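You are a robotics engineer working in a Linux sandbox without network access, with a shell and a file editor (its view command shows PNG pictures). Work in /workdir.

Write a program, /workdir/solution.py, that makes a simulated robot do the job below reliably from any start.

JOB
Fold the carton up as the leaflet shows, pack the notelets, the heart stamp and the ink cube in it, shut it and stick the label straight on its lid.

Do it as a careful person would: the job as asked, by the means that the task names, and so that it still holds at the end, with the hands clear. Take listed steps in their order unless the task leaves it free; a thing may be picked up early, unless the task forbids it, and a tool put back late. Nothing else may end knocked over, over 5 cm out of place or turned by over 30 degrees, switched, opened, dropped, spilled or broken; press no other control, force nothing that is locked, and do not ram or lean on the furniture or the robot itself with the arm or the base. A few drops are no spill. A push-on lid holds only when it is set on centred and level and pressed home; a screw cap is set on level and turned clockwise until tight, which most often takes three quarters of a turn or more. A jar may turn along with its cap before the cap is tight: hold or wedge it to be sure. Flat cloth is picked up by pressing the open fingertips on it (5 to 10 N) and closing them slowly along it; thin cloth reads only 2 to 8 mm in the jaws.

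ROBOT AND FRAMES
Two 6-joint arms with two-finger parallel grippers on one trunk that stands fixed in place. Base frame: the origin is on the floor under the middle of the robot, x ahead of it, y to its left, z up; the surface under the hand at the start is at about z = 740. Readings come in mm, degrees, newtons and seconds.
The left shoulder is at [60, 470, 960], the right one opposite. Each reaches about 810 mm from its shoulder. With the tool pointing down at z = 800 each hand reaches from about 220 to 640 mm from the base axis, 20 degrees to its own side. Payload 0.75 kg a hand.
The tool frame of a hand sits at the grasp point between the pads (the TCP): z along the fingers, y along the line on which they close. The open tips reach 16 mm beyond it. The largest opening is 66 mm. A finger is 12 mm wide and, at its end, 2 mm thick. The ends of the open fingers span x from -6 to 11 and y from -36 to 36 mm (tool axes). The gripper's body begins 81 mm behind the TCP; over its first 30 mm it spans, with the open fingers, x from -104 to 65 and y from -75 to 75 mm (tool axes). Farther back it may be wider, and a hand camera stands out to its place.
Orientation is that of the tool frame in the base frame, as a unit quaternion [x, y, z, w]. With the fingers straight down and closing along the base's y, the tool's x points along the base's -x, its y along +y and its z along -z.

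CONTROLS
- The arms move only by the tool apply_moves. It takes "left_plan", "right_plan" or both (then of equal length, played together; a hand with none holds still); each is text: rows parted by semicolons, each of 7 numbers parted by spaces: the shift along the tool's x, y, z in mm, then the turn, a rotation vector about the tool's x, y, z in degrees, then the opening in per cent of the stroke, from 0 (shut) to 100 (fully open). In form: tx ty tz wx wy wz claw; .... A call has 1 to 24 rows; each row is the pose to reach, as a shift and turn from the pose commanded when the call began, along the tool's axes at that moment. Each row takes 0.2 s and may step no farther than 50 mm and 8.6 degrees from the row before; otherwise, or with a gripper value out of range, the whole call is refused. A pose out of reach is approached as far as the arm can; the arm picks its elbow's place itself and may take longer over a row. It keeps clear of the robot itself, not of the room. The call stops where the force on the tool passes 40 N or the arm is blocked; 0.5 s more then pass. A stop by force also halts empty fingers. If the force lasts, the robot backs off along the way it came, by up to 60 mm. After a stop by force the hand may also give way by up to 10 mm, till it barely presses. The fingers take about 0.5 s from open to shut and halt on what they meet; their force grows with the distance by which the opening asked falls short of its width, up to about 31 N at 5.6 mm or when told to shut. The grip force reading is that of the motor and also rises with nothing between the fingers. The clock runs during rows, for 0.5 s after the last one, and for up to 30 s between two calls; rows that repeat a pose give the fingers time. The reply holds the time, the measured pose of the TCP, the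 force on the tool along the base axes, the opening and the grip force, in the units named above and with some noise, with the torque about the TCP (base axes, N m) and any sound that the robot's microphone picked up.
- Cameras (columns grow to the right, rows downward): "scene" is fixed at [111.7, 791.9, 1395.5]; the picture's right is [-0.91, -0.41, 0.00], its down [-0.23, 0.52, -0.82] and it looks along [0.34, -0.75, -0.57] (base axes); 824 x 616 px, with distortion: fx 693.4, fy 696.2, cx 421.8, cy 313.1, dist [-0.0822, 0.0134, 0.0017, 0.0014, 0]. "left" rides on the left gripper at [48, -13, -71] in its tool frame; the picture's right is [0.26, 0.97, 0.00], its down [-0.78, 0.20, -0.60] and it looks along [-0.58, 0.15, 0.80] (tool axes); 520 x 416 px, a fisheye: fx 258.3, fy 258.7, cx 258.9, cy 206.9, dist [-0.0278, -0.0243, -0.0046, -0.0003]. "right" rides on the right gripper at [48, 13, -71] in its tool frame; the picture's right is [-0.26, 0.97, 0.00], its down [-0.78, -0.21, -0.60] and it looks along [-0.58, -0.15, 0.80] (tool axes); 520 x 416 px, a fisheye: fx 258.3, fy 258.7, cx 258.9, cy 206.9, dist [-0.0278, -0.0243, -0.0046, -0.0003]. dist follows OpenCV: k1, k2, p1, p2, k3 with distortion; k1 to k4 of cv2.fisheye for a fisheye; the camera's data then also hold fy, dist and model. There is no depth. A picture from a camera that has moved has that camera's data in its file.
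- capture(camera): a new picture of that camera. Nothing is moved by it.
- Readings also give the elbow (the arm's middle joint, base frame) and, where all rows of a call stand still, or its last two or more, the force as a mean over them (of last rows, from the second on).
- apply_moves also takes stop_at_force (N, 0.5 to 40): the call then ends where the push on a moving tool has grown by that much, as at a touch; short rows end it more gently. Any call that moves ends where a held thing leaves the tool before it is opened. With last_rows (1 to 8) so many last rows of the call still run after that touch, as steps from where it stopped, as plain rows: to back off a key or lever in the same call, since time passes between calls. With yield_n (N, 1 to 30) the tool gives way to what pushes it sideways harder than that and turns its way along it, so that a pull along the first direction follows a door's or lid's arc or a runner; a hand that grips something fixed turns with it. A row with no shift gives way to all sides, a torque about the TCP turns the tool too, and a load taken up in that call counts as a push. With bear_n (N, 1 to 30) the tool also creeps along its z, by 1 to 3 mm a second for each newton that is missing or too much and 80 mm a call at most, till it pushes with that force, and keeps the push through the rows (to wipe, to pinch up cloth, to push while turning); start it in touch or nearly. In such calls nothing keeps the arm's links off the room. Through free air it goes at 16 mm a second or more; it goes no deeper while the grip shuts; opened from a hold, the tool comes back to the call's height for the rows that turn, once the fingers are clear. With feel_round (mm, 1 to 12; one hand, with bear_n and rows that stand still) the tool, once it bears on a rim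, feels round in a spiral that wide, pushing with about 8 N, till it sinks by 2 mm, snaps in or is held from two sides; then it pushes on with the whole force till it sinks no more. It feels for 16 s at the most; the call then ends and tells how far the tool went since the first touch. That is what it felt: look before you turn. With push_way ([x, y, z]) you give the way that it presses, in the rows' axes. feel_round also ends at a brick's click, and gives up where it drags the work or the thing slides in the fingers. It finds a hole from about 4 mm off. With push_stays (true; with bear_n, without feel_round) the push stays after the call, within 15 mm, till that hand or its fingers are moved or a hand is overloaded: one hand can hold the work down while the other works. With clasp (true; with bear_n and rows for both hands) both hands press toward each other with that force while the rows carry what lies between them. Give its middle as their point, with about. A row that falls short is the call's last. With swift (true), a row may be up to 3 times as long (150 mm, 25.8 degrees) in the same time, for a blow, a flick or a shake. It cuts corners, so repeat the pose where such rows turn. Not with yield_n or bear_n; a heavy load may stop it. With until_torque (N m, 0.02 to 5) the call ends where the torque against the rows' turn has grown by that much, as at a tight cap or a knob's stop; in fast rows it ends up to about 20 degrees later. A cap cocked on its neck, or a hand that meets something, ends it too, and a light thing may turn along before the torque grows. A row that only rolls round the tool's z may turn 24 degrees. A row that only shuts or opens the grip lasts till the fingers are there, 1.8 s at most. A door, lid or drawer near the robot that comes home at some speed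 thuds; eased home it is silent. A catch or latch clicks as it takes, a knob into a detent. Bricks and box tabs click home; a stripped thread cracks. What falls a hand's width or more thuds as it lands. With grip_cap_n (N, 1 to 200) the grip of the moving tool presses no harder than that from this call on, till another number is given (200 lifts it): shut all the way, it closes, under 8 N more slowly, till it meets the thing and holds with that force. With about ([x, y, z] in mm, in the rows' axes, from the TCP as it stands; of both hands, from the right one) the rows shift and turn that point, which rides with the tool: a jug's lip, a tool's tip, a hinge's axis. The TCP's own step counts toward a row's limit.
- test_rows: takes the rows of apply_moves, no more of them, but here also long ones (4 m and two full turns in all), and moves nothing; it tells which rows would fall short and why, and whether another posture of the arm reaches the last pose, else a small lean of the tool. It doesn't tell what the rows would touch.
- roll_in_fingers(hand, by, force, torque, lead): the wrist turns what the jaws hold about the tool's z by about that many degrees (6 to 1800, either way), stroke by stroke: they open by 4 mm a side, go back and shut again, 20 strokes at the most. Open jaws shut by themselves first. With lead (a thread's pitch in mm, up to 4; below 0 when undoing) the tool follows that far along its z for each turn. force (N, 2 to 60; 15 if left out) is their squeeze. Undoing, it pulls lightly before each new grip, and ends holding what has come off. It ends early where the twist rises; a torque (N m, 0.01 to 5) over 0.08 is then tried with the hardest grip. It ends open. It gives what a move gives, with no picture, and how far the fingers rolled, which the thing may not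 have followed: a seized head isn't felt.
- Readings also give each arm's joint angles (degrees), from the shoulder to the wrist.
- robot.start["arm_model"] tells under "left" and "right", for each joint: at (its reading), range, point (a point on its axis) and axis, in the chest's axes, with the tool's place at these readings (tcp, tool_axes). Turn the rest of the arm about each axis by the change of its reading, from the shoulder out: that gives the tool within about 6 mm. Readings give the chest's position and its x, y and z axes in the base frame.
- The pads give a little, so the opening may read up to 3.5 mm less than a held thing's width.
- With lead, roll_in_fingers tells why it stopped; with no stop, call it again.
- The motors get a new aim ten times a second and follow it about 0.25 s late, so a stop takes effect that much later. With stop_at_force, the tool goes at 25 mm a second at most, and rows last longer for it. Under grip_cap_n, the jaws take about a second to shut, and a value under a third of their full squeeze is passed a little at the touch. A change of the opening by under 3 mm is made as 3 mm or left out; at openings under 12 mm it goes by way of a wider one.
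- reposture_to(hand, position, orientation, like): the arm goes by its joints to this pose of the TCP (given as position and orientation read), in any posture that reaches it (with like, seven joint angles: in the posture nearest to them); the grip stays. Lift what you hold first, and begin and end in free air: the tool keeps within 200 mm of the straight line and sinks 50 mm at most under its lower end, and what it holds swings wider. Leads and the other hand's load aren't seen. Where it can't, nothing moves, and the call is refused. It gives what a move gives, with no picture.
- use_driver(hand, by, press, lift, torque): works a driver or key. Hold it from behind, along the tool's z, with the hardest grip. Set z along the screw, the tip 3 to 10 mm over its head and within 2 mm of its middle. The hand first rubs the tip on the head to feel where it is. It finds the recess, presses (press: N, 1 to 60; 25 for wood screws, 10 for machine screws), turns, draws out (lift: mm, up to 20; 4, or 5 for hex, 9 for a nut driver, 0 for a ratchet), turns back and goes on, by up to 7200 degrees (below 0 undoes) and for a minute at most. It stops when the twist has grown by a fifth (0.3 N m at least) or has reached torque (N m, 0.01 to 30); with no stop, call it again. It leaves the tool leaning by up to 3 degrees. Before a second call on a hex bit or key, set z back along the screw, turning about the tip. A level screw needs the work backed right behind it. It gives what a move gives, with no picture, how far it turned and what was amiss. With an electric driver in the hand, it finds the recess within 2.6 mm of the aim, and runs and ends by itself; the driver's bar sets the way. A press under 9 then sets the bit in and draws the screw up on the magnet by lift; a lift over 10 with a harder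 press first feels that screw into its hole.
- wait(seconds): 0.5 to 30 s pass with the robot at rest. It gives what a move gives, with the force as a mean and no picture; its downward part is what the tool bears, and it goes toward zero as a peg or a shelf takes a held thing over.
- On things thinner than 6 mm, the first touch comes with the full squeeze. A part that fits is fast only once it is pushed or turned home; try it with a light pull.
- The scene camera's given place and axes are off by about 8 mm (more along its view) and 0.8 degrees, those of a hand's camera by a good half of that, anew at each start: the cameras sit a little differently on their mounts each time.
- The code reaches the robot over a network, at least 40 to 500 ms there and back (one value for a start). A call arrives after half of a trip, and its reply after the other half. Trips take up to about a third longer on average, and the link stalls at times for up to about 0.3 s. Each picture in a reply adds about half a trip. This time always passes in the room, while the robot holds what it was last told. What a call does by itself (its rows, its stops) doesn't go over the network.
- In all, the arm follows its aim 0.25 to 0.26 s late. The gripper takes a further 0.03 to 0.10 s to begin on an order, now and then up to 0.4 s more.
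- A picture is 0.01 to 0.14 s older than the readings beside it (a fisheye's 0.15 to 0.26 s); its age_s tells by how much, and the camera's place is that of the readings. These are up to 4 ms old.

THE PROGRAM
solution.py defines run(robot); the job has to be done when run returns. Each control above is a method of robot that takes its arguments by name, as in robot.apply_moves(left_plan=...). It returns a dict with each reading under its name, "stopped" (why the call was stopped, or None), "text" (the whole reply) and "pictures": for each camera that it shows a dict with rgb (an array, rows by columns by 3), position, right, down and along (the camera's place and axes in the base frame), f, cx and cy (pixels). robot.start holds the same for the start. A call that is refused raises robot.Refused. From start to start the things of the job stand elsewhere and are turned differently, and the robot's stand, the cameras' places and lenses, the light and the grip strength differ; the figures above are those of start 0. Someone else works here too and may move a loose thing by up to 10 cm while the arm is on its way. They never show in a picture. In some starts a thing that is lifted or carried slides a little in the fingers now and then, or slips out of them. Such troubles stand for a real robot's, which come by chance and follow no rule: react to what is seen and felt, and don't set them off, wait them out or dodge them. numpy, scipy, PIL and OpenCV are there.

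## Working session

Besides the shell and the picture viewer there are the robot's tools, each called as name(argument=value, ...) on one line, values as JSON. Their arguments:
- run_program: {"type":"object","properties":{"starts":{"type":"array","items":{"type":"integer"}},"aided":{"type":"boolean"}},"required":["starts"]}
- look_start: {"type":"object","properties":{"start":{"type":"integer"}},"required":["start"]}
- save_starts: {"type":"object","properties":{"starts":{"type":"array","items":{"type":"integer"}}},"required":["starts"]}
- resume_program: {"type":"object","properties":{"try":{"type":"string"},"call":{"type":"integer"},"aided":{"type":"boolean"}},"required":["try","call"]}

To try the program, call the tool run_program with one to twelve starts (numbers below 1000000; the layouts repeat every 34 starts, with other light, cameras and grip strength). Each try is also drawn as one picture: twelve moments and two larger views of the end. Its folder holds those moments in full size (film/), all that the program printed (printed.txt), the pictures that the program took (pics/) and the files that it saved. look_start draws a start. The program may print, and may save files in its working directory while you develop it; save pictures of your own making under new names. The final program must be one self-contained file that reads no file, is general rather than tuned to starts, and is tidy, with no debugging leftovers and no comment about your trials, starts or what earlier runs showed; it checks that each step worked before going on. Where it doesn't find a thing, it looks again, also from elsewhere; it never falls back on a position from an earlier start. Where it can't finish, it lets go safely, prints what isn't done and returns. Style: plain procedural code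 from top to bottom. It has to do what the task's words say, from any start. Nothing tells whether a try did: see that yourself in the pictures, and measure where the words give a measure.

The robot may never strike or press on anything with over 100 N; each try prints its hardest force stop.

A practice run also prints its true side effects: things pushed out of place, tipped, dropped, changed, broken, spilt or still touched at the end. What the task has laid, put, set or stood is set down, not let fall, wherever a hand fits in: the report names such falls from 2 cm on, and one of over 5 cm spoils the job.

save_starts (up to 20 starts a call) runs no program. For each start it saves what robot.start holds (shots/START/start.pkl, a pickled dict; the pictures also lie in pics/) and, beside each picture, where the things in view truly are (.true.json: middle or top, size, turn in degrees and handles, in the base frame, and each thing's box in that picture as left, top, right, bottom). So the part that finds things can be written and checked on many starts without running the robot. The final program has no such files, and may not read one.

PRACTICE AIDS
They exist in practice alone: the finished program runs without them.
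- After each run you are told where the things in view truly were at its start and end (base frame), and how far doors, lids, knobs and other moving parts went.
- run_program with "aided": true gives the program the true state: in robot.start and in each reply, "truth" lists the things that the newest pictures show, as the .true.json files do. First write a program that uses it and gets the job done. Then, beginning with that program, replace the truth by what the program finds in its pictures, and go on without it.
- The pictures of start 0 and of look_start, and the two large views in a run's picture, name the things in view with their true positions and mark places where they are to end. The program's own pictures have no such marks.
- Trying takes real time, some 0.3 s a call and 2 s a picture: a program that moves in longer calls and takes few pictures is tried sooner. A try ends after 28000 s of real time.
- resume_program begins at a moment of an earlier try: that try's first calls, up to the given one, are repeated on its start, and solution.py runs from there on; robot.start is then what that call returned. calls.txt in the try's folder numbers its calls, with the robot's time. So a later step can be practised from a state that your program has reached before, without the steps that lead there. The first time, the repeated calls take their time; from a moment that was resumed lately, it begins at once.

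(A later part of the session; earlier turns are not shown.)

```bash
cd /workdir; ls; cat f/g.py
```

```text
dev
f
pics
runs
shots
solution.py
start0


# ---------------------------------------------------------------- bending panels

def chain(name):
    """The hinges from the base out to a panel."""
    return [] if name == 'base' else chain(PANELS[name][0]) + [name]


def angles_of(name):
    return tuple(S['angles'][hinge] for hinge in chain(name))


def clamped(grip, mark, width=0):
    """The pose that clamps a panel. A grip is (hand, panel, u, v on the blank); a mark is the hinges' angles and the hand's slant."""
    h, name, u, v = grip
    s = SIDE[h]
    R, t = fold(dict(zip(chain(name), mark)))[name]
    tool = R @ axes(-rot('z', s * mark[-1]) @ np.r_[PANELS[name][2], 0], [0, 0, s])
    return at(*(R @ [s * u, v, 0] + t), tool, width / 0.66, TIP - [0, s * max(width, CARD) / 2, 0])


def bend_path(grip, marks):
    start = opened(clamped(grip, marks[0]), 36)
    return [back(start, 50), start] + sweep(clamped, grip, marks, 30)


def clamp(grip, mark, width, force):
    """Come in over a panel's free edge and shut the fingers on it."""
    h, pose = grip[0], opened(clamped(grip, mark), width)
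    travel(h, back(pose, 50))
    go(h, pose, step=18, rest=0)
    go(h, opened(pose, 0), rest=3, grip_cap_n=force)


def close_under(grip, mark):
    """Shut the fingers on a panel while the one under it stays where it is."""
    follow({grip[0]: [clamped(grip, mark, width) for width in (32, 24, 16, 8, 0)]}, rest=3, grip_cap_n=14)


def let_go(grip, mark, width, distance=50):
    h, pose = grip[0], opened(clamped(grip, mark), width)
    S['angles'].update(zip(chain(grip[1]), mark))
    go(h, pose, rest=2, grip_cap_n=200)
    go(h, back(pose, distance), rest=0)


def overbend(grip, marks, seconds, **options):
    """Swing a clamped panel through the marks, give the crease time at the farthest, and let it go at the last."""
    farthest = np.argmax([max(mark[:-1]) for mark in marks])
    follow({grip[0]: sweep(clamped, grip, marks[:farthest + 1], 7)}, rest=0, **options)
    wait(seconds)
    follow({grip[0]: sweep(clamped, grip, marks[farthest:], 8)})
    let_go(grip, marks[-1], 20)


def pinch_path(h, edge, v, roll):
    s = SIDE[h]
    return [finger_at(s * (edge + 5), v, 0, tilt(0, 0, -90), [s, 0, 0], 66), finger_at(s * (edge - 57), v, 0, tilt(-s * roll, 0, -90), [-s, 0, 0], 66)]


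def pinch(h, edge, v, roll):
    """Catch a flat flap's edge with the outer fingertip and bend the flap up by rolling the hand about the inner one."""
    s, R = SIDE[h], tilt(SIDE[h] * S['lean'][h], 0, -90)
    start, inward = finger_at(s * (edge + 5), v, 0, R, [s, 0, 0], 66), [-s, 0, 0]
    travel(h, back(start, 0, 70))
    go(h, back(start, 0, 7), step=30, rest=0)
    go(h, start, step=3.6, push={h: ([0, 0, -9], TIP)}, rest=0)
    press(h, [0, 0, -18], pad(R, inward, 24), (0.75, 1))
    before = local(h)[0]
    send({h: [opened(S['command'][h], 42)] * 5}, grip_cap_n=11)
    width, S['joints'][h], slide = opening(h) + 1, read_joints(h), s * (local(h)[0] - before)
    # The lean shares the push between the fingers: the one that bears too little slides over the card.
    if slide > 1.5 or width < 50:
        S['lean'][h] = np.clip(S['lean'][h] + (0.7 if slide < -4 else -0.5), -1, 4)
    pivot, R = pad(R, inward, width), frame(S['place'])[1].T @ now(h)[1]
    spot, rolled, caught = local(h, pivot), R, False
    if width > 50:
        path = [at(*spot, rot('y', -s * roll * t) @ R, 42 / 0.66, pad(R, inward, width - 3 * t * t)) for t in np.arange(1, 6) / 5]
        follow({h: path}, push={h: ([0, 0, -15], pivot)}, rest=0)
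        rolled, caught = rot('y', -s * roll) @ R, opening(h) > 46
        if caught:
            wait(3)
        follow({h: path[-1:]}, push={h: ([0, 0, -5], pivot)})
    ends = [(4, rolled, min(100, (opening(h) + 3) / 0.66)), (8, rolled, 100), (50, rolled, 100), (80, R, 100)]
    go(h, *[at(*(spot + [0, 0, z]), tool, grip, pivot) for z, tool, grip in ends], turn=7, rest=0, grip_cap_n=200)
    return caught


def lift_edge(h, names, edge, v, roll):
    """Pinch a flat flap until its edge stands high enough for a finger to get under it."""
    caught = False
    for _ in range(5):
        if sum(S['angles'][name] for name in names) > (6 if caught else 14):
            return
        caught = pinch(h, edge, v, roll)
        S['angles'][names[-1]] += 16 * caught
        observe(h, None)
    raise Failed('the edge of the %s does not come up' % names[-1])


# ---------------------------------------------------------------- the front and back walls

WALLS = {'front': (93, -71, [(0, 55, -10), (60, 42, -35), (90, 10, -62), (124, -5, -62), (82, 0, -75)]),
         'back': (99, 71, [(0, 55, 20), (50, 45, 42), (85, 15, 60), (104, 0, 60), (62, 0, 56)])}


def wall_plan(h, wall):
    """The grip on a wall's ear, the marks that raise the wall by it, and the way of the finger that scoops the ear up."""
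    u, v, marks = WALLS[wall]
    grip = (h, '%s %s ear' % (h, wall), u, v)
    end = clamped(grip, marks[0], 40)
    R = frame(S['place'])[1].T @ end[1]
    return grip, marks, [finger_at(SIDE[h] * u, v * 72 / 71, z, R, [0, 0, -1], 40) for u, z in ((125, 60), (122, 4.5), (106, 4))] + [end]


def wall_paths(h, wall):
    grip, marks, scoop = wall_plan(h, wall)
    return [pinch_path(h, 114.5, grip[3] * 66 / 71, 32), scoop + sweep(clamped, grip, marks, 30) + [back(clamped(grip, marks[-1], 20), 50)]]


def raise_wall(wall):
    h = prepare(HANDS, lambda h: wall_paths(h, wall), on_flap)
    ear = '%s %s ear' % (h, wall)
    S['unsure'] = {wall: (0, 90), ear: (-10, 45)}
    for _ in range(3):
        observe(h)
        if S['angles'][wall] > 40:
            return
        lift_edge(h, [ear], 114.5, WALLS[wall][1] * 66 / 71, 32)
        grip, marks, scoop = wall_plan(h, wall)
        travel(h, scoop[0])
        go(h, scoop[1], step=25, rest=0)
        go(h, *scoop[2:], step=6, rest=0)
        close_under(grip, marks[0])
        follow({h: sweep(clamped, grip, marks[:3], 6)}, rest=0)
        overbend(grip, marks[2:], 5, grip_cap_n=200)
        S['angles'].update({wall: marks[-1][0] - 8, ear: 8})
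    raise Failed('the %s wall does not stay up' % wall)


def back_plan(h, goal=157):
    marks = [angles_of('lid'), (90, 0), (125, -35), (goal, 90 - goal), (102, -34), (92, -35)]
    return (h, 'lid', 48, 142), [mark + (-48,) for mark in marks]


def set_back_wall():
    """Press the back wall far over by the lid, so that it springs back to upright."""
    h = prepare(HANDS, lambda h: [bend_path(*back_plan(h))], on_flap)
    S['unsure'] = {'back': (30, 110), 'lid': (-50, 20), 'left back ear': (-45, 20), 'right back ear': (-45, 20)}
    for goal in (157, 161, 165):
        observe(h)
        if S['angles']['back'] > 82:
            return
        grip, marks = back_plan(h, goal)
        clamp(grip, marks[0], 46, 200)
        follow({h: sweep(clamped, grip, marks[:2], 6)}, rest=0)
        press(h, [0, 0, -6])
        top, force, M = local(h)[2], 12, frame(S['place'])[1]
        follow({h: sweep(clamped, grip, marks[1:3], 8)}, rest=0, push={h: (M @ [0, -4, -8], TIP)})
        follow({h: sweep(clamped, grip, marks[2:4], 8)}, push={h: (M @ [0, -2, -force], TIP)})
        for _ in range(3):
            angle = 180 - np.degrees(np.arcsin(np.clip(1 - (top - local(h)[2]) / 50, 0, 1)))
            force += np.clip(0.9 * (goal - angle), -5, 6)
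            follow({h: [aim(h) + (0,)] * 4}, push={h: ([0, 0, -force], TIP)})
        follow({h: sweep(clamped, grip, marks[3:5], 9)})
        let_go(grip, marks[5], 46, 70)
        S['angles'].update({'back': 89, 'left back ear': -33, 'right back ear': -33})
    raise Failed('the back wall does not stay upright')


def on_front(h, mark):
    """The shut fingertips on the outer face of the front wall, at the wall's angle."""
    R, t = fold({'front': mark[0]})['front']
    return at(*(R @ [SIDE[h] * 30, -84, -1.5] + t), tilt(SIDE[h] * 15, -14, own(h)), 0)


def set_front_wall():
    """Press the front wall far over with a fingertip, so that it springs back to upright."""
    h = prepare(HANDS, lambda h: [sweep(on_front, h, [[20], [153]], 30)], on_flap)
    S['unsure'] = {'front': (40, 110), 'left front ear': (-30, 20), 'right front ear': (-30, 20)}
    for goal in (153, 157, 161):
        observe(h)
        start, M = S['angles']['front'] - 24, frame(S['place'])[1]
        if S['angles']['front'] > 82:
            return
        travel(h, back(on_front(h, [start]), 0, 60))
        go(h, on_front(h, [start]), step=20, rest=0)
        follow({h: sweep(on_front, h, [[start], [125]], 9)}, push={h: (M @ [0, 1.5, 0], TIP)}, rest=0)
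        way, force = M @ unit([0, 0.45, -1.9]), 9
        follow({h: sweep(on_front, h, [[125], [goal]], 7.5)}, push={h: (force * way, TIP)})
        for _ in range(2):
            _, v, z = local(h)
            force += np.clip(0.9 * (goal - 1 - np.degrees(np.arctan2(z - CARD / 2, -46 - v))), -5, 6)
            follow({h: [aim(h) + (0,)] * 4}, push={h: (force * way, TIP)})
        follow({h: sweep(on_front, h, [[goal], [68]], 11)}, rest=0)
        go(h, back(aim(h), 0, 30), rest=0)
        S['angles'].update({'front': 89, 'left front ear': -15, 'right front ear': -15})
    raise Failed('the front wall does not stay upright')


# ---------------------------------------------------------------- the ears, the wings and the tuck flap

def flap_plan(h, name):
    """The grip on a flap and the marks that bend it far enough to stay folded."""
    *parents, angle = start = angles_of(name)
    if name == 'tuck':
        wall = parents[0]
        return (h, name, 28, 208), [mark + (-22,) for mark in (start, (wall, -35, max(angle, 55)), (wall, -75, 115), (wall, -48, 66))]
    if name.endswith('wing'):
        first = start + (np.interp(parents[1], [-40, 0], [45, 70]),)
        return (h, name, 97, 152), [first] + [(parents[0], 0, a, 73) for a in (max(angle, 30), 148, 90)]
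    if 'back' in name:
        return (h, name, 101, 69), [start + (np.interp(angle, [-30, 45], [56, 73]),), (90, max(angle, 45), 73), (90, 150, 81), (90, 92, 78)]
    # The hand leans away from the lid while its motor swings past it.
    first = start + (np.interp(angle, [20, 70], [-83, -95]),)
    return (h, name, 99, -69), [first, (90, max(angle, 75), -95), (90, 110, -95), (90, 150, -85), (90, 110, -95), (90, 92, -95)]


def fold_flap(name):
    hands, ear, wing = HANDS if name == 'tuck' else name.split()[:1], name.endswith('ear'), name.endswith('wing')
    h = prepare(hands, lambda h: [bend_path(*flap_plan(h, name))], on_flap if ear else on_side)
    S['unsure'] = {name: (-45, 110)} if ear else {'lid': (-55, 15), name: (-15, 100)}
    for _ in range(3):
        observe(h, parked, along_wing if wing else None)
        if S['angles'][name] > (48 if name == 'tuck' else 76 if wing else 70):
            return
        grip, marks = flap_plan(h, name)
        clamp(grip, marks[0], 30 if ear else 38, 14)
        overbend(grip, marks, 4)
        S['angles'].update({name: 62, 'lid': -37} if name == 'tuck' else {name: 85})
    raise Failed('the %s does not stay folded' % name)


# ---------------------------------------------------------------- the side walls

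def side_plan(h):
    """The grip on a side flap, the marks that raise it, and the way of the finger that curls its end up."""
    s, grip = SIDE[h], (h, h + ' inner', 156, 0)
    marks = [(8, 11, 48, 0), (45, 8, 22, 0), (93, 0, -3, 0), (41, 3, 6, 0)]
    way = [(192, 60, 8), (192, 12, 8), (189, 2, 9), (177, 2, 9), (166, 20, 12), (151, 36, 16), (143, 39, 19)]
    return grip, marks, [finger_at(s * u, 0, z, tilt(s * lean, 0, -90), [s, 0, 0], 40) for u, z, lean in way] + [clamped(grip, marks[0], 40)]


def side_paths(h):
    grip, marks, curl = side_plan(h)
    return [pinch_path(h, 181, 6, 28), curl + sweep(clamped, grip, marks, 30) + [back(clamped(grip, marks[-1], 20), 50)]]


def raise_side(h):
    prepare([h], side_paths, on_base)
    S['unsure'] = {h + ' outer': (0, 70), h + ' inner': (0, 45)}
    for _ in range(3):
        observe(h, front_view)
        if S['angles'][h + ' outer'] > 28:
            return
        lift_edge(h, chain(h + ' inner'), 181, 6, 28)
        grip, marks, curl = side_plan(h)
        travel(h, curl[0])
        go(h, curl[1], step=25, rest=0)
        go(h, *curl[2:], step=6, rest=0)
        close_under(grip, marks[0])
        overbend(grip, marks, 3)
    raise Failed('the %s side does not stay up' % h)


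def on_inner(h, mark, off=0):
    """The inner fingertip on the outer face of an inner wall. A mark is the side's two angles, the lean, the opening and how far out it touches."""
    s, (outer, inner, lean, width, out) = SIDE[h], mark
    R, t = fold({h + ' outer': outer, h + ' top': inner / 2, h + ' inner': inner / 2})[h + ' inner']
    tool = tilt(s * lean, -8, -90)
    return at(*(R @ [s * (130.6 + out), 0, -off] + t), tool, width / 0.66, pad(tool, [-s, 0, 0], width + np.interp(outer + inner, [150, 190], [4, 0])))


def roll_marks(h):
    outer, top, inner = angles_of(h + ' inner')
    inner += top
    marks = [(88, 40, 25, 38, 26), (90, 90, 22, 39, 29), (90, 113, 18, 36, 33), (90, 145, 12, 27, 32), (90, 160, 6, 19, 30)]
    if inner < 35:
        return [(outer, inner, 32, 38, 26)] + marks
    return [(outer, inner, 26, 44, 28), (90, max(inner, 90), 20, 38, 31)] + [mark for mark in marks[2:] if mark[1] > inner + 10]


def roll_path(h):
    marks = roll_marks(h)
    start = on_inner(h, marks[0], 16)
    return [back(start, 15, 40), start] + sweep(on_inner, h, marks, 11)


def latch(h, grip, force):
    """Squeeze a rolled side wall flat while easing it up, then press it down until its tabs click; False if the inner wall has got away."""
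    s, R, z = SIDE[h], tilt(0, -8, -90), 21
    go(h, at(s * 69.5, 0, z, R, 15 / 0.66), step=4)
    for width in (11.8, 8.6, 5.2):
        for _ in range(4):
            z += 2
            follow({h: [at(s * (76.6 - max(width, 6) / 2), 0, z - d, R, width / 0.66) for d in (2, 1, 0)]}, push={h: ([0, 0, 5], TIP)})
            if opening(h) < max(width + 1.5, 6.2):
                break
    pose, S['joints'][h] = opened(now(h), grip), read_joints(h)
    follow({h: [pose]}, rest=3)
    if opening(h) < 4.5:
        return False
    for depth in (3, 6, 9, 12, 15):
        follow({h: [back(pose, 0, d - depth) for d in (1.5, 0)]}, push={h: ([0, 0, -force], TIP)})
        if S['clicked']:
            break
    press(h, [0, 0, 0])
    return True


def roll_side(h):
    prepare([h], lambda h: [roll_path(h)], on_base)
    S['unsure'] = {h + ' outer': (20, 95), h + ' inner': (-40, 100)}
    for _ in range(3):
        observe(h, front_view)
        if min(angles_of(h + ' top')) > 80:
            break
        path, S['clicked'] = roll_path(h), False
        travel(h, path[0])
        go(h, path[1], step=15, rest=0)
        follow({h: path[2:]}, rest=0)
        for grip, force in ((2.9, 14), (2.9, 14), (0, 22)):
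            if S['clicked'] or not latch(h, grip, force):
                break
        send({h: [opened(S['command'][h], 40)] * 3})
< truncated lines 335-448 >
...=np.zeros(3))[0][:2]
    spot, likeness = find_top(look(h), 'packed ' + name, TABLE + CARD + size[2], middle - 45, middle + 45)
    if likeness < 0.6 or np.linalg.norm(spot[:2] - middle) > 15:
        raise Failed('the %s does not lie in its place in the carton' % name)
    S['packed'].append(name)


def slid(h, name, style):
    """How far the thing in the fingers sits to the side of where it was gripped."""
    p, R = now(h)
    top = p + R @ PADS + [0, 0, SIZE[name][2] - 12]
    spot, likeness = find_top(look(h), name, top[2], top[:2] - 40, top[:2] + 40)
    shift = np.r_[spot[:2] - top[:2], 0]
    return shift - R[:, 1] * (shift @ R[:, 1]) if likeness > 0.65 and np.linalg.norm(shift) < 16 else np.zeros(3)


# ---------------------------------------------------------------- shutting the lid

RAISED = 15    # the lid's angle while its tuck flap is folded under
TUCKED = 128   # far enough for the tuck flap to pass the front wall, with spring left in it to hold the lid


def lid_way(angle):
    return np.array([np.sin(np.radians(angle)), -np.cos(np.radians(angle))])


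def fork(h, mark):
    """The rear fingertip on the lid's outer face. A mark is the lid's angle, the lean, the opening and how far from the lid's end it touches."""
    lid, lean, width, low = mark
    v, z = np.array([46, 51.75]) - 89.5 * lid_way(lid) + low * lid_way(max(lid, lean)) + 0.8 * lid_way(max(lid, lean) + 90)
    return finger_at(SIDE[h] * 15, v, z, rot('x', lean) @ tilt(SIDE[h] * 12, 0, own(h)), [0, 1, 0], width)


def vee(h, mark):
    """One fingertip on the lid and one on the tuck flap, each at a fixed distance from their crease. A mark is the two angles."""
    lid, tuck = mark
    d = 27 * lid_way(lid) + 0.8 * lid_way(lid + 90) - 26 * lid_way(lid + tuck - 180) - 0.8 * lid_way(lid + tuck - 270)
    return fork(h, (lid, np.degrees(np.arctan2(d[1], d[0])), np.linalg.norm(d), 27))


def width_for(h, tuck):
    """The opening that gives the tuck flap this angle, with the fingertips where they have come to lie on the card."""
    R = frame(S['place'])[1].T @ now(h)[1]
    rear, front = [local(h, pad(R, [0, way, 0], opening(h) - 1.6))[1:] - [46, 51.75] for way in (1, -1)]
    a, b = 89.5 - np.linalg.norm(rear), np.linalg.norm(front - 89.5 * unit(rear))
    return np.sqrt(a * a + b * b + 2 * a * b * np.cos(np.radians(tuck))) + 1.6


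def shut_paths(h):
    """The way to the lid, round the tuck flap's edge, the fold that takes it under, down into the carton, off the flap, and the last push."""
    marks = [(min(S['angles']['lid'], -14), 2, 66, 27), (-12, 0, 66, 27), (RAISED, -14, 66, 22), (23, -47, 66, 18)]
    p, R, grip = fork(h, marks[0])
    start = (p + frame(S['place'])[1] @ [0, 9, 0], R, grip)
    return [[back(start, 0, 65), start], sweep(fork, h, marks, 6.5) + [fork(h, marks[-1])] * 2 + [vee(h, (RAISED, 56))] * 2,
            sweep(vee, h, [(RAISED, 56), (RAISED, 110)], 7), sweep(vee, h, [(RAISED, TUCKED), (72, TUCKED)], 4.5),
            sweep(fork, h, [(72, 45, 26, 27), (73, 20, 34, 27), (74, 0, 44, 27), (74, 0, 58, 27)], 7),
            sweep(fork, h, [(74, 0, 58, 27), (91, 0, 58, 27)], 3.2)]


def fold_under(h, path):
    """Squeeze the tuck flap toward the lid while pushing down, so that the two do not slip out of the fingers."""
    pinched = vee(h, (RAISED, TUCKED))
    for force in (3, 6, 9):
        bear = {h: ([0, 0, -force], TIP)}
        follow({h: path}, push=bear)
        for _ in range(3):
            if 18 < width_for(h, TUCKED - 4) < opening(h):
                follow({h: [opened(pinched, min(width_for(h, TUCKED), opening(h) - 3) - 0.5)]}, push=bear, rest=2)
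        if 19.5 < opening(h) < width_for(h, TUCKED - 8):
            follow({h: [pinched[:2] + (S['grip'][h],)]}, push={h: ([0, 0, -2], TIP)})
            return
        follow({h: [opened(path[0], 60)] * 3})
    raise Failed('the tuck flap slips out of the fingers')


def shut_lid():
    """Fold the tuck flap under between the fingers, lead it in behind the front wall and press the lid down."""
    if S['angles']['lid'] < 80:
        if S['angles']['tuck'] < 42:
            fold_flap('tuck')
        S['unsure'] = {'lid': (-55, 25), 'tuck': (10, 110)}
        h = prepare(HANDS, lambda h: [sum(shut_paths(h), [])[::2]], on_side)
        observe(h)
        if S['angles']['tuck'] < 42:
            raise Failed('the tuck flap has sprung back')
        S['unsure'] = {'lid': (-55, 92), 'tuck': (10, 110)}
        behind, upright, under, down, out, home = shut_paths(h)
        travel(h, behind[0])
        go(h, behind[1], step=18, rest=0)
        follow({h: upright}, rest=0)
        if np.linalg.norm(now(h)[0] - aim(h)[0]) > 14:
            raise Failed('the lid does not come up between the fingers')
        fold_under(h, under)
        S['angles'].update(lid=RAISED, tuck=TUCKED)
        release()
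        bear = {h: ([0, 0, -3], TIP)}
        follow({h: [pose[:2] + (S['grip'][h],) for pose in down]}, push=bear, rest=0)
        follow({h: out}, push=bear, rest=0)
        follow({h: home}, push={h: ([0, 0, -6], TIP)}, rest=2)
        wait(6)
        S['angles'].update(lid=90, tuck=90)
        S['unsure'] = {'lid': (-55, 92)}
        press(h, [0, 0, 2])
        follow({h: [back(now(h), 0, z) + (S['grip'][h],) for z in (5, 12, 30, 60)]}, rest=0)
        observe(h)
    if S['angles']['lid'] < 80:
        raise Failed('the lid does not stay shut')
    S['angles'].update(lid=90, tuck=90)


# ---------------------------------------------------------------- the label

LID_TOP, LABEL_SPOT, HANGS = 50.5, (20, 0), 58   # the label stands out of the fingers by HANGS
LABEL_STYLES = list(product((55, 62), (0, -12, 12, -24, 24, -32), (180, 0)))


def jaw(site, mark):
    """The lower fingertip at a mark (along the label, up, opening). A site is an origin, the label's axes and a style: slope, slant, camera side."""
    (origin, M, (slope, slant, side)), (along, up, width) = site, mark
    R = M @ rot('x', 90 - slope) @ rot('y', -slant) @ tilt(0, 0, side)
    return origin + M @ [0, along, up] - R @ pad(R, -M[:, 1], width), R, width / 0.66


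def feeder_site(style):
    centre, M, _ = S['things']['label']
    return centre - 35 * M[:, 1], M, style


def lid_site(style, aside=0):
    origin, M = frame(S['place'])
    return origin + M @ [LABEL_SPOT[0] + aside, LABEL_SPOT[1] + 35, LID_TOP], M, style


def lay_pose(site, mark):
    """The label's far end at the site while the fingers sink; a mark is the slope of the label's chord and the length that stands out."""
    chord = mark[1] * (1 - np.radians(min(site[2][0] - mark[0], 42)) ** 2 / 10)
    return jaw(site, (-chord * np.cos(np.radians(mark[0])), chord * np.sin(np.radians(mark[0])), 0))


def free_pose(site, hangs, up, width):
    """The upper finger presses the label's near end on, so that the lower one can open away from its glue."""
    along = 25 - 0.945 * hangs - width * np.sin(np.radians(98))
    return jaw(site[:2] + ((98,) + site[2][1:],), (along, up - width * np.cos(np.radians(98)), width))


def lay_path(style):
    site = lid_site(style)
    return [back(lay_pose(site, (style[0], HANGS)), 0, 40), lay_pose(site, (7, HANGS)), free_pose(site, HANGS, 0, 24), free_pose(site, HANGS, 30, 44)]


def peel_cost(h, style):
    path = [jaw(feeder_site(style), mark) for mark in [(-8, 35, 30), (-7, -10, 36), (10, 3, 0), (32, 80, 0)]]
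    balls = np.vstack([hand_at(h, pose) for pose in path])
    gaps = np.min([box_gap(balls[:, :3], *thing) for key, thing in S['things'].items() if key not in ('label', 'feeder')], 0) - balls[:, 3]
    ease = min(joint_ease([(h, path)], S['place'][None])[0], gaps.min() - 4)
    return price(ease) + abs(style[1]) / 12 + (style[0] - 55) / 7


def peel_label(h):
    """Take the label by the end that hangs over the feeder's edge and peel it off."""
    view_thing(h, 'label')
    costs = {style: peel_cost(h, style) for style in LABEL_STYLES}
    style = arrange(costs, lambda style: [(h, lay_path(style))], costs.get)
    travel(h, jaw(feeder_site(style), (-8, 35, 30)))
    if spot_again(h, 'label') > 12:
        raise Failed('the label has been moved')
    site = feeder_site(style)
    go(h, jaw(site, (-8, 20, 36)), jaw(site, (-7, -10, 36)), step=15)
    settle(h, 1.8, 2)
    go(h, jaw(site, (5, -10, 36)), jaw(site, (10, 2, 30)), step=4)
    follow({h: sweep(jaw, site, [(10, 2, 30), (14, 8, 0)], 4.5)}, rest=3, grip_cap_n=200)
    go(h, *[jaw(site, mark) for mark in [(17, 20, 0), (27, 42, 0), (35, 65, 0), (30, 90, 0)]], step=6)
    S['load'][h] = 'label', style, jaw(site, (10, 3, 0))


def label_in_hand(h, style):
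    """Show the held label to the other hand; returns the style that lays it straight, the fingers' place across it and its free length."""
    travel(h, jaw((np.array([350, 50, TABLE + 175]), rot('z', 180), (60, style[1] / 2, style[2])), (0, 0, 0)))
    p, R = now(h)
    M = R @ (rot('y', -style[1]) @ tilt(0, 0, style[2])).T @ rot('x', -90)
    for x, z in ((350, 130), (325, 115), (375, 145)):
        visit(OTHER[h], over(x, -60, z, tilt(22, 0, 0)))
        pic = look(OTHER[h])
        pic['pose'] = M.T @ (pic['pose'][0] - p - R @ TIP), M.T @ pic['pose'][1]
        spot, likeness = find_top(pic, 'peeled label', 0, (-55, -30), (55, 80))
        turn = (spot[3] + 180) % 360 - 180
        if likeness > 0.55 and abs(turn) < 30:
            break
    else:
        del S['load'][h]
        raise Failed('the label is not in the fingers')
    aside, along, _ = -rot('z', -turn) @ spot[:3]
    if abs(turn) < 2 and abs(35 - along - HANGS) < 7:
        return style, aside - np.clip(aside, -2, 2), HANGS
    return (style[0], style[1] + turn, style[2]), aside, 35 - along


def stick_label(h='left'):
    watcher = OTHER[h]
    if h not in S['load']:
        peel_label(h)
    stand_aside(watcher)
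    style, aside, hangs = label_in_hand(h, S['load'][h][1])
    carry(h, lambda: lay_path(style))
    stand_aside(watcher)
    site = lid_site(style, aside)
    first = lay_pose(site, (style[0], hangs))
    go(h, back(first, 0, 28), back(first, 0, 13), step=8)
    settle(h, 1.2, 2)
    del S['load'][h]
    go(h, back(first, 0, 4), step=3, rest=0)
    follow({h: sweep(lay_pose, site, [(style[0] + 4, hangs), (7, hangs)], 3.5)})
    follow({h: [jaw(site, (-0.945 * hangs, 6.5, width)) for width in (5, 12, 18, 24)]})
    go(h, free_pose(site, hangs, 3, 24), rest=0, turn=5)
    pushing = {h: ([0, 0, -8], pad(aim(h)[1], site[1][:, 1], 24))}
    follow({h: [free_pose(site, hangs, 0, width) for width in (24, 24, 24, 24, 28, 32, 36, 40, 44)]}, push=pushing, rest=2)
    go(h, free_pose(site, hangs, 8, 44), step=4, rest=0)
    go(h, free_pose(site, hangs, 40, 44), step=10, rest=0)


def on_label(v, up, width, side):
    return at(LABEL_SPOT[0], LABEL_SPOT[1] + v, LID_TOP - 1.6 + 0.04 * v + up, tilt(0, -8, side), width / 0.66)


def smooth_path(side):
    """The two ends of the label, and a view of it."""
    return [on_label(28, 0, 38, side), on_label(-28, 0, 38, side), on_label(28 * np.sign(side), 70, 66, side)]


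def smooth_label():
    """Press the label on all over and check how it lies."""
    h, side = arrange(list(product(HANDS, (-90, 90))), lambda way: [(way[0], smooth_path(way[1]))])
    observe(OTHER[h])
    travel(h, on_label(28, 30, 13, side))
    for width, v in product((13, 38), (28, 14, 0, -14, -28)):
        go(h, back(aim(h), 0, 10), back(aim(h), 0, 11), on_label(v, 11, width, side), on_label(v, 2, width, side), step=15, rest=0)
        follow({h: [on_label(v, 0, width, side)] * 3}, push={h: ([0, 0, -6], TIP)}, rest=0)
    go(h, on_label(-28, 8, 38, side), on_label(-28, 40, 66, side), smooth_path(side)[-1], rest=0)
    origin = frame(S['place'])[0]
    spot, likeness = find_top(look(h), 'peeled label', TABLE + LID_TOP, origin[:2] - 110, origin[:2] + 110)
    observe(h)
    if likeness < 0.62:
        raise Failed('the label is not seen on the lid')
    turn = (spot[3] - S['place'][2] + 180) % 360 - 180
    if abs(turn) > 5:
        print('The label sits %.0f degrees askew.' % abs(turn))


# ---------------------------------------------------------------- the job

def back_off():
    """Open the hands that carry nothing and draw both clear of the carton."""
    for h in sorted(HANDS, key=lambda h: -now(h)[0][2]):
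        if h not in S['holds'] and now(h)[0][2] < TABLE + 210:
            press(h, [0, 0, 0])
            pose = now(h) + (S['grip'][h] if h in S['load'] else min(100, opening(h) / 0.66 + 30),)
            follow({h: [pose] * 3})
            for away in (back(pose, 35, 15), back(pose, 0, 40)):
                if posture(h, *away[:2]) is not None:
                    go(h, away, step=12, rest=0)
                    break
            if S['holds']:
                visit(h, parked(h))
    release()


def insist(step, *arguments):
    """Do a step; after a mishap, back off, look again and begin it anew."""
    for attempt in range(5):
        try:
            if attempt:
                back_off()
                if step is not survey:
                    observe('right' if 'left' in S['load'] else 'left')
            step(*arguments)
            S.update(unsure={}, shunned=[])
            return
        except (Failed, ValueError, S['robot'].Refused) as trouble:
            print('Trouble:', trouble)
            if attempt:
                S['shunned'].append(S['place'])
    raise Failed('five attempts have failed')


def withdraw():
    """Put back what a hand still carries and take both hands clear."""
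    for h, (_, _, pose) in list(S['load'].items()):
        travel(h, back(pose, 0, 45))
        go(h, pose[:2], step=12)
        del S['load'][h]
        go(h, opened(pose, 66), back(opened(pose, 66), 0, 60), rest=2)
    back_off()
    for h in HANDS:
        visit(h, view_pose(h, ASIDE))


def run(robot):
    begin(robot)
    steps = [('finding the things', survey)]
    steps += [('raising the %s wall' % wall, raise_wall, wall) for wall in ('back', 'front')]
    steps += [('setting the back wall upright', set_back_wall), ('setting the front wall upright', set_front_wall)]
    steps += [('folding in the %s %s ear' % key, fold_flap, '%s %s ear' % key) for key in product(HANDS, ('front', 'back'))]
    steps += [('raising the %s side' % h, raise_side, h) for h in ('right', 'left')]
    steps += [('rolling in the %s side' % h, roll_side, h) for h in ('left', 'right')]
    steps += [('folding the ' + name, fold_flap, name) for name in ('right wing', 'left wing', 'tuck')]
    steps += [('packing the ' + name, pack, name) for name in ('notelets', 'heart stamp', 'ink cube')]
    steps += [('shutting the lid', shut_lid), ('sticking the label on', stick_label), ('pressing the label down', smooth_label)]
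    try:
        while steps:
            insist(*steps[0][1:])
            del steps[0]
    except Failed:
        print('Not done:', '; '.join(step[0] for step in steps))
    try:
        withdraw()
    except (Failed, robot.Refused) as trouble:
        print('The hands could not be taken clear:', trouble)
```

```bash
cd /workdir; ls runs | tail -15; cat runs/083_start233/printed.txt; cat runs/083_start234/printed.txt; ls runs/083_start233 runs/083_start233/pics | head -80; tail -5 runs/083_start233/calls.txt | cut -c1-400
```

```text
082_start221
082_start222
082_start226
083_start228
083_start229
083_start230
083_start231
083_start232
083_start233
083_start234
083_start235
083_start236
083_start237
083_start238
083_start239
Trouble: the left inner wall does not click home
Trouble: the left inner wall does not click home
Trouble: stopped in row 4 (left hand): the force on the tool passed its limit at 40 N (the readings are from after the stop); the commanded pose is now the measured one
Trouble: stopped in row 4 (left hand): the force on the tool passed its limit at 40 N (the readings are from after the stop); the commanded pose is now the measured one
Trouble: stopped in row 4 (left hand): the force on the tool passed its limit at 40 N (the readings are from after the stop); the commanded pose is now the measured one
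Not done: rolling in the left side; rolling in the right side; folding the right wing; folding the left wing; folding the tuck; packing the notelets; packing the heart stamp; packing the ink cube; shutting the lid; sticking the label on; pressing the label down
Trouble: stopped in row 15 (left hand): the force on the tool passed its limit at 40 N (the readings are from after the stop); the commanded pose is now the measured one
Trouble: stopped in row 3 (left hand): the force on the tool passed its limit at 40 N (the readings are from after the stop); the commanded pose is now the measured one
Trouble: stopped in row 3 (left hand): the force on the tool passed its limit at 40 N (the readings are from after the stop); the commanded pose is now the measured one
Trouble: the left inner wall does not click home
Trouble: the left inner wall does not click home
Not done: rolling in the left side; rolling in the right side; folding the right wing; folding the left wing; folding the tuck; packing the notelets; packing the heart stamp; packing the ink cube; shutting the lid; sticking the label on; pressing the label down
runs/083_start233:
calls.txt
film
film.png
pics
printed.txt
solution.py

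runs/083_start233/pics:
000_left.json
000_left.png
000_right.json
000_right.png
000_scene.json
000_scene.png
005_right.json
005_right.png
010_left.json
010_left.png
013_left.json
013_left.png
017_left.json
017_left.png
021_left.json
021_left.png
026_right.json
026_right.png
030_right.json
030_right.png
033_right.json
033_right.png
039_left.json
039_left.png
043_left.json
043_left.png
048_right.json
048_right.png
052_right.json
052_right.png
056_right.json
056_right.png
062_right.json
062_right.png
082_left.json
082_left.png
085_right.json
085_right.png
091_right.json
091_right.png
105_right.json
105_right.png
120_right.json
120_right.png
123_right.json
123_right.png
135_right.json
135_right.png
152_right.json
152_right.png
154_right.json
154_right.png
172_right.json
172_right.png
178_right.json
178_right.png
196_left.json
196_left.png
199_right.json
199_right.png
204_right.json
204_right.png
216_right.json
216_right.png
223_left.json
223_left.png
235_right.json
235_right.png
239_left.json
239_left.png
244_left.json
723 1266.6 s reposture_to
724 1268.2 s apply_moves
725 1269.1 s reposture_to
726 1272.7 s apply_moves
727 1276.1 s apply_moves
```

```bash
cd /workdir; sed -n 330,452p f/g.py; head -5 runs/083_start233/calls.txt; ls runs/083_start233/pics/*.png | xargs -n1 basename | tr '\n' ' '; echo; ls runs/083_start234/pics/*.png | xargs -n1 basename | tr '\n' ' '
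```

```text
        S['angles'].update(zip(chain(h + ' inner'), (60, 50, 50)))
    else:
        raise Failed('the %s inner wall does not click home' % h)
    S['angles'].update(dict.fromkeys(chain(h + ' inner'), 90))


# ---------------------------------------------------------------- packing

LEFT_SLOT, BACK_SLOT, FRONT_SLOT = (-26, 4), (26, 20.5), (26, -18.5)
PADS = TIP - [0, 0, 7]


def view_thing(h, name):
    """Find a thing anew and look at it from close by."""
    if name not in S['things']:
        search(name)
    x, y, z = S['things'][name][0]
    for lean in (0, 15, 30):
        pose = over(x - 25, y, z - TABLE + 85, tilt(0, -lean, -90))
        if is_free(h, pose):
            travel(h, pose)
            spot_again(h, name)
            return
    raise Failed('the %s is out of reach' % name)


def share_slots():
    """The notelets lie on the left. The slot at the back, over which the hand can lean, is kept for the ink cube if that is far off."""
    stamp, ink = [np.linalg.norm((S['things'][name][0] - S['model']['right']['point'][1])[:2]) for name in ('heart stamp', 'ink cube')]
    slots = (FRONT_SLOT, BACK_SLOT) if ink > max(stamp, 500) else (BACK_SLOT, FRONT_SLOT)
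    S['slots'] = {'notelets': LEFT_SLOT, 'heart stamp': slots[0], 'ink cube': slots[1]}


def put_pose(name, style):
    return at(*S['slots'][name], CARD + 12, tilt(0, -style[0], style[1]), (SIZE[name][0] + 8) / 0.66, PADS)


def put_path(name, style):
    return [back(put_pose(name, style), 38, 24), put_pose(name, style)]


def take_pose(name, style):
    """A style is the hand's lean and its camera's side in the carton, and how the thing is turned there."""
    centre, R, half = S['things'][name]
    R = R @ rot('z', style[2]) @ tilt(0, -style[0], style[1])
    return centre + [0, 0, 12 - half[2]] - R @ PADS, R, 100


def grasp_cost(h, name, style):
    take, put = take_pose(name, style), put_pose(name, style)
    balls, inside = hand_at(h, take), hand_at(h, put)
    others = np.min([box_gap(balls[:, :3], *thing) for key, thing in S['things'].items() if key not in (name, 'board')], 0)
    walls = carton_points()
    walls = cKDTree(walls[walls[:, 2] > TABLE + 3])
    q, spare = postures(h, np.array([take[0], back(take, 0, 50)[0]]), np.array([take[1]] * 2))
    ease = min(spare.min() - 1.5, q[:, 4].min() - 8, (np.minimum(others, walls.query(balls[:, :3])[0]) - balls[:, 3]).min() - 2,
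               (walls.query(inside[:, :3])[0] - inside[:, 3]).min())
    return price(ease) + style[0] / 20 + abs(q[0] - postures(h, *put[:2])[0]).max() / 100


def take(h, name):
    view_thing(h, name)
    if name != 'ink cube':
        share_slots()
    turns = (0, 180) if name == 'notelets' else (0, 90, 180, 270)
    costs = {style: grasp_cost(h, name, style) for style in product(range(0, 36, 5), (-90, 90), turns)}
    origin, M = frame(S['place'])
    if all(abs((S['things'][name][0] - origin) @ M[:, :2]) < (70, 45)):
        style = min(costs, key=costs.get)   # it lies askew in the carton and would move along with that
    else:
        style = arrange(costs, lambda style: [(h, put_path(name, style))], costs.get)
    travel(h, back(take_pose(name, style), 0, 45))
    if spot_again(h, name) > 12:
        raise Failed('the %s has been moved' % name)
    style = min([style[:2] + (turn,) for turn in turns], key=lambda style: np.linalg.norm(take_pose(name, style)[1] - aim(h)[1]))
    pose = take_pose(name, style)
    go(h, back(pose, 0, 25), pose, step=15)
    settle(h, 1.5, 2)
    go(h, opened(pose, 0), rest=4, grip_cap_n=20)
    if not -5 < opening(h) - SIZE[name][0] < 3:
        raise Failed('the %s is not well between the fingers' % name)
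    S['load'][h] = name, style, pose
    del S['things'][name]
    go(h, back(pose, 0, 40)[:2], step=15, rest=0)


def still_held(h, name):
    if opening(h) < SIZE[name][0] - 8 or S['reply'][h + '_grip_force'] < 5:
        del S['load'][h]
        raise Failed('the %s has slipped out of the fingers' % name)


def pack(name, h='right'):
    release()
    visit(OTHER[h], parked(OTHER[h]))
    if h not in S['load']:
        take(h, name)
    still_held(h, name)
    style, size = S['load'][h][1], SIZE[name]
    carry(h, lambda: put_path(name, style))
    still_held(h, name)
    above, pose = put_path(name, style)
    go(h, above[:2])
    settle(h, 1, 3)
    pose = (pose[0] - slid(h, name, style),) + pose[1:]
    go(h, back(pose, 26, 24)[:2], back(pose, 0, 24)[:2], pose[:2], step=12)
    still_held(h, name)
    go(h, pose, rest=2, grip_cap_n=200)
    del S['load'][h]
    go(h, back(pose, 65), step=15, rest=0)
    middle = at(*S['slots'][name], 0, np.eye(3), point=np.zeros(3))[0][:2]
    spot, likeness = find_top(look(h), 'packed ' + name, TABLE + CARD + size[2], middle - 45, middle + 45)
    if likeness < 0.6 or np.linalg.norm(spot[:2] - middle) > 15:
        raise Failed('the %s does not lie in its place in the carton' % name)
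    S['packed'].append(name)


def slid(h, name, style):
    """How far the thing in the fingers sits to the side of where it was gripped."""
    p, R = now(h)
    top = p + R @ PADS + [0, 0, SIZE[name][2] - 12]
    spot, likeness = find_top(look(h), name, top[2], top[:2] - 40, top[:2] + 40)
    shift = np.r_[spot[:2] - top[:2], 0]
1 3.9 s apply_moves
2 4.8 s reposture_to
3 6.1 s wait
4 6.3 s capture
5 9.3 s apply_moves
000_left.png 000_right.png 000_scene.png 005_right.png 010_left.png 013_left.png 017_left.png 021_left.png 026_right.png 030_right.png 033_right.png 039_left.png 043_left.png 048_right.png 052_right.png 056_right.png 062_right.png 082_left.png 085_right.png 091_right.png 105_right.png 120_right.png 123_right.png 135_right.png 152_right.png 154_right.png 172_right.png 178_right.png 196_left.png 199_right.png 204_right.png 216_right.png 223_left.png 235_right.png 239_left.png 244_left.png 259_left.png 265_left.png 277_right.png 281_left.png 286_left.png 300_left.png 306_right.png 311_right.png 324_right.png 326_right.png 339_right.png 346_left.png 357_right.png 363_right.png 369_right.png 381_right.png 393_right.png 400_left.png 411_right.png 417_left.png 423_left.png 434_left.png 447_left.png 449_left.png 494_left.png 542_left.png 563_left.png 567_left.png 573_left.png 620_left.png 667_left.png 720_left.png 723_right.png 742_left.png 745_right.png 763_left.png 766_right.png 
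000_left.png 000_right.png 000_scene.png 004_right.png 009_left.png 013_left.png 017_left.png 021_left.png 026_right.png 030_right.png 034_right.png 039_left.png 043_left.png 047_left.png 052_right.png 056_right.png 060_right.png 067_right.png 087_left.png 091_right.png 1015_left.png 110_left.png 113_right.png 132_left.png 135_left.png 141_left.png 153_left.png 168_left.png 175_right.png 192_left.png 195_left.png 201_left.png 213_left.png 229_left.png 235_right.png 253_left.png 256_right.png 273_left.png 276_left.png 281_left.png 299_left.png 305_right.png 322_left.png 325_left.png 330_left.png 342_left.png 348_right.png 360_left.png 363_left.png 368_left.png 382_left.png 384_left.png 397_left.png 404_right.png 415_left.png 419_right.png 425_right.png 439_right.png 445_right.png 456_left.png 460_right.png 466_right.png 478_right.png 485_left.png 496_right.png 499_right.png 505_right.png 517_right.png 530_right.png 537_left.png 543_left.png 555_left.png 567_left.png 569_left.png 585_left.png 589_left.png 595_left.png 650_left.png 653_right.png 664_left.png 669_left.png 676_left.png 731_left.png 734_right.png 745_left.png 750_left.png 756_left.png 802_left.png 844_left.png 894_left.png 897_right.png 908_left.png 913_left.png 919_left.png 965_left.png 
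```

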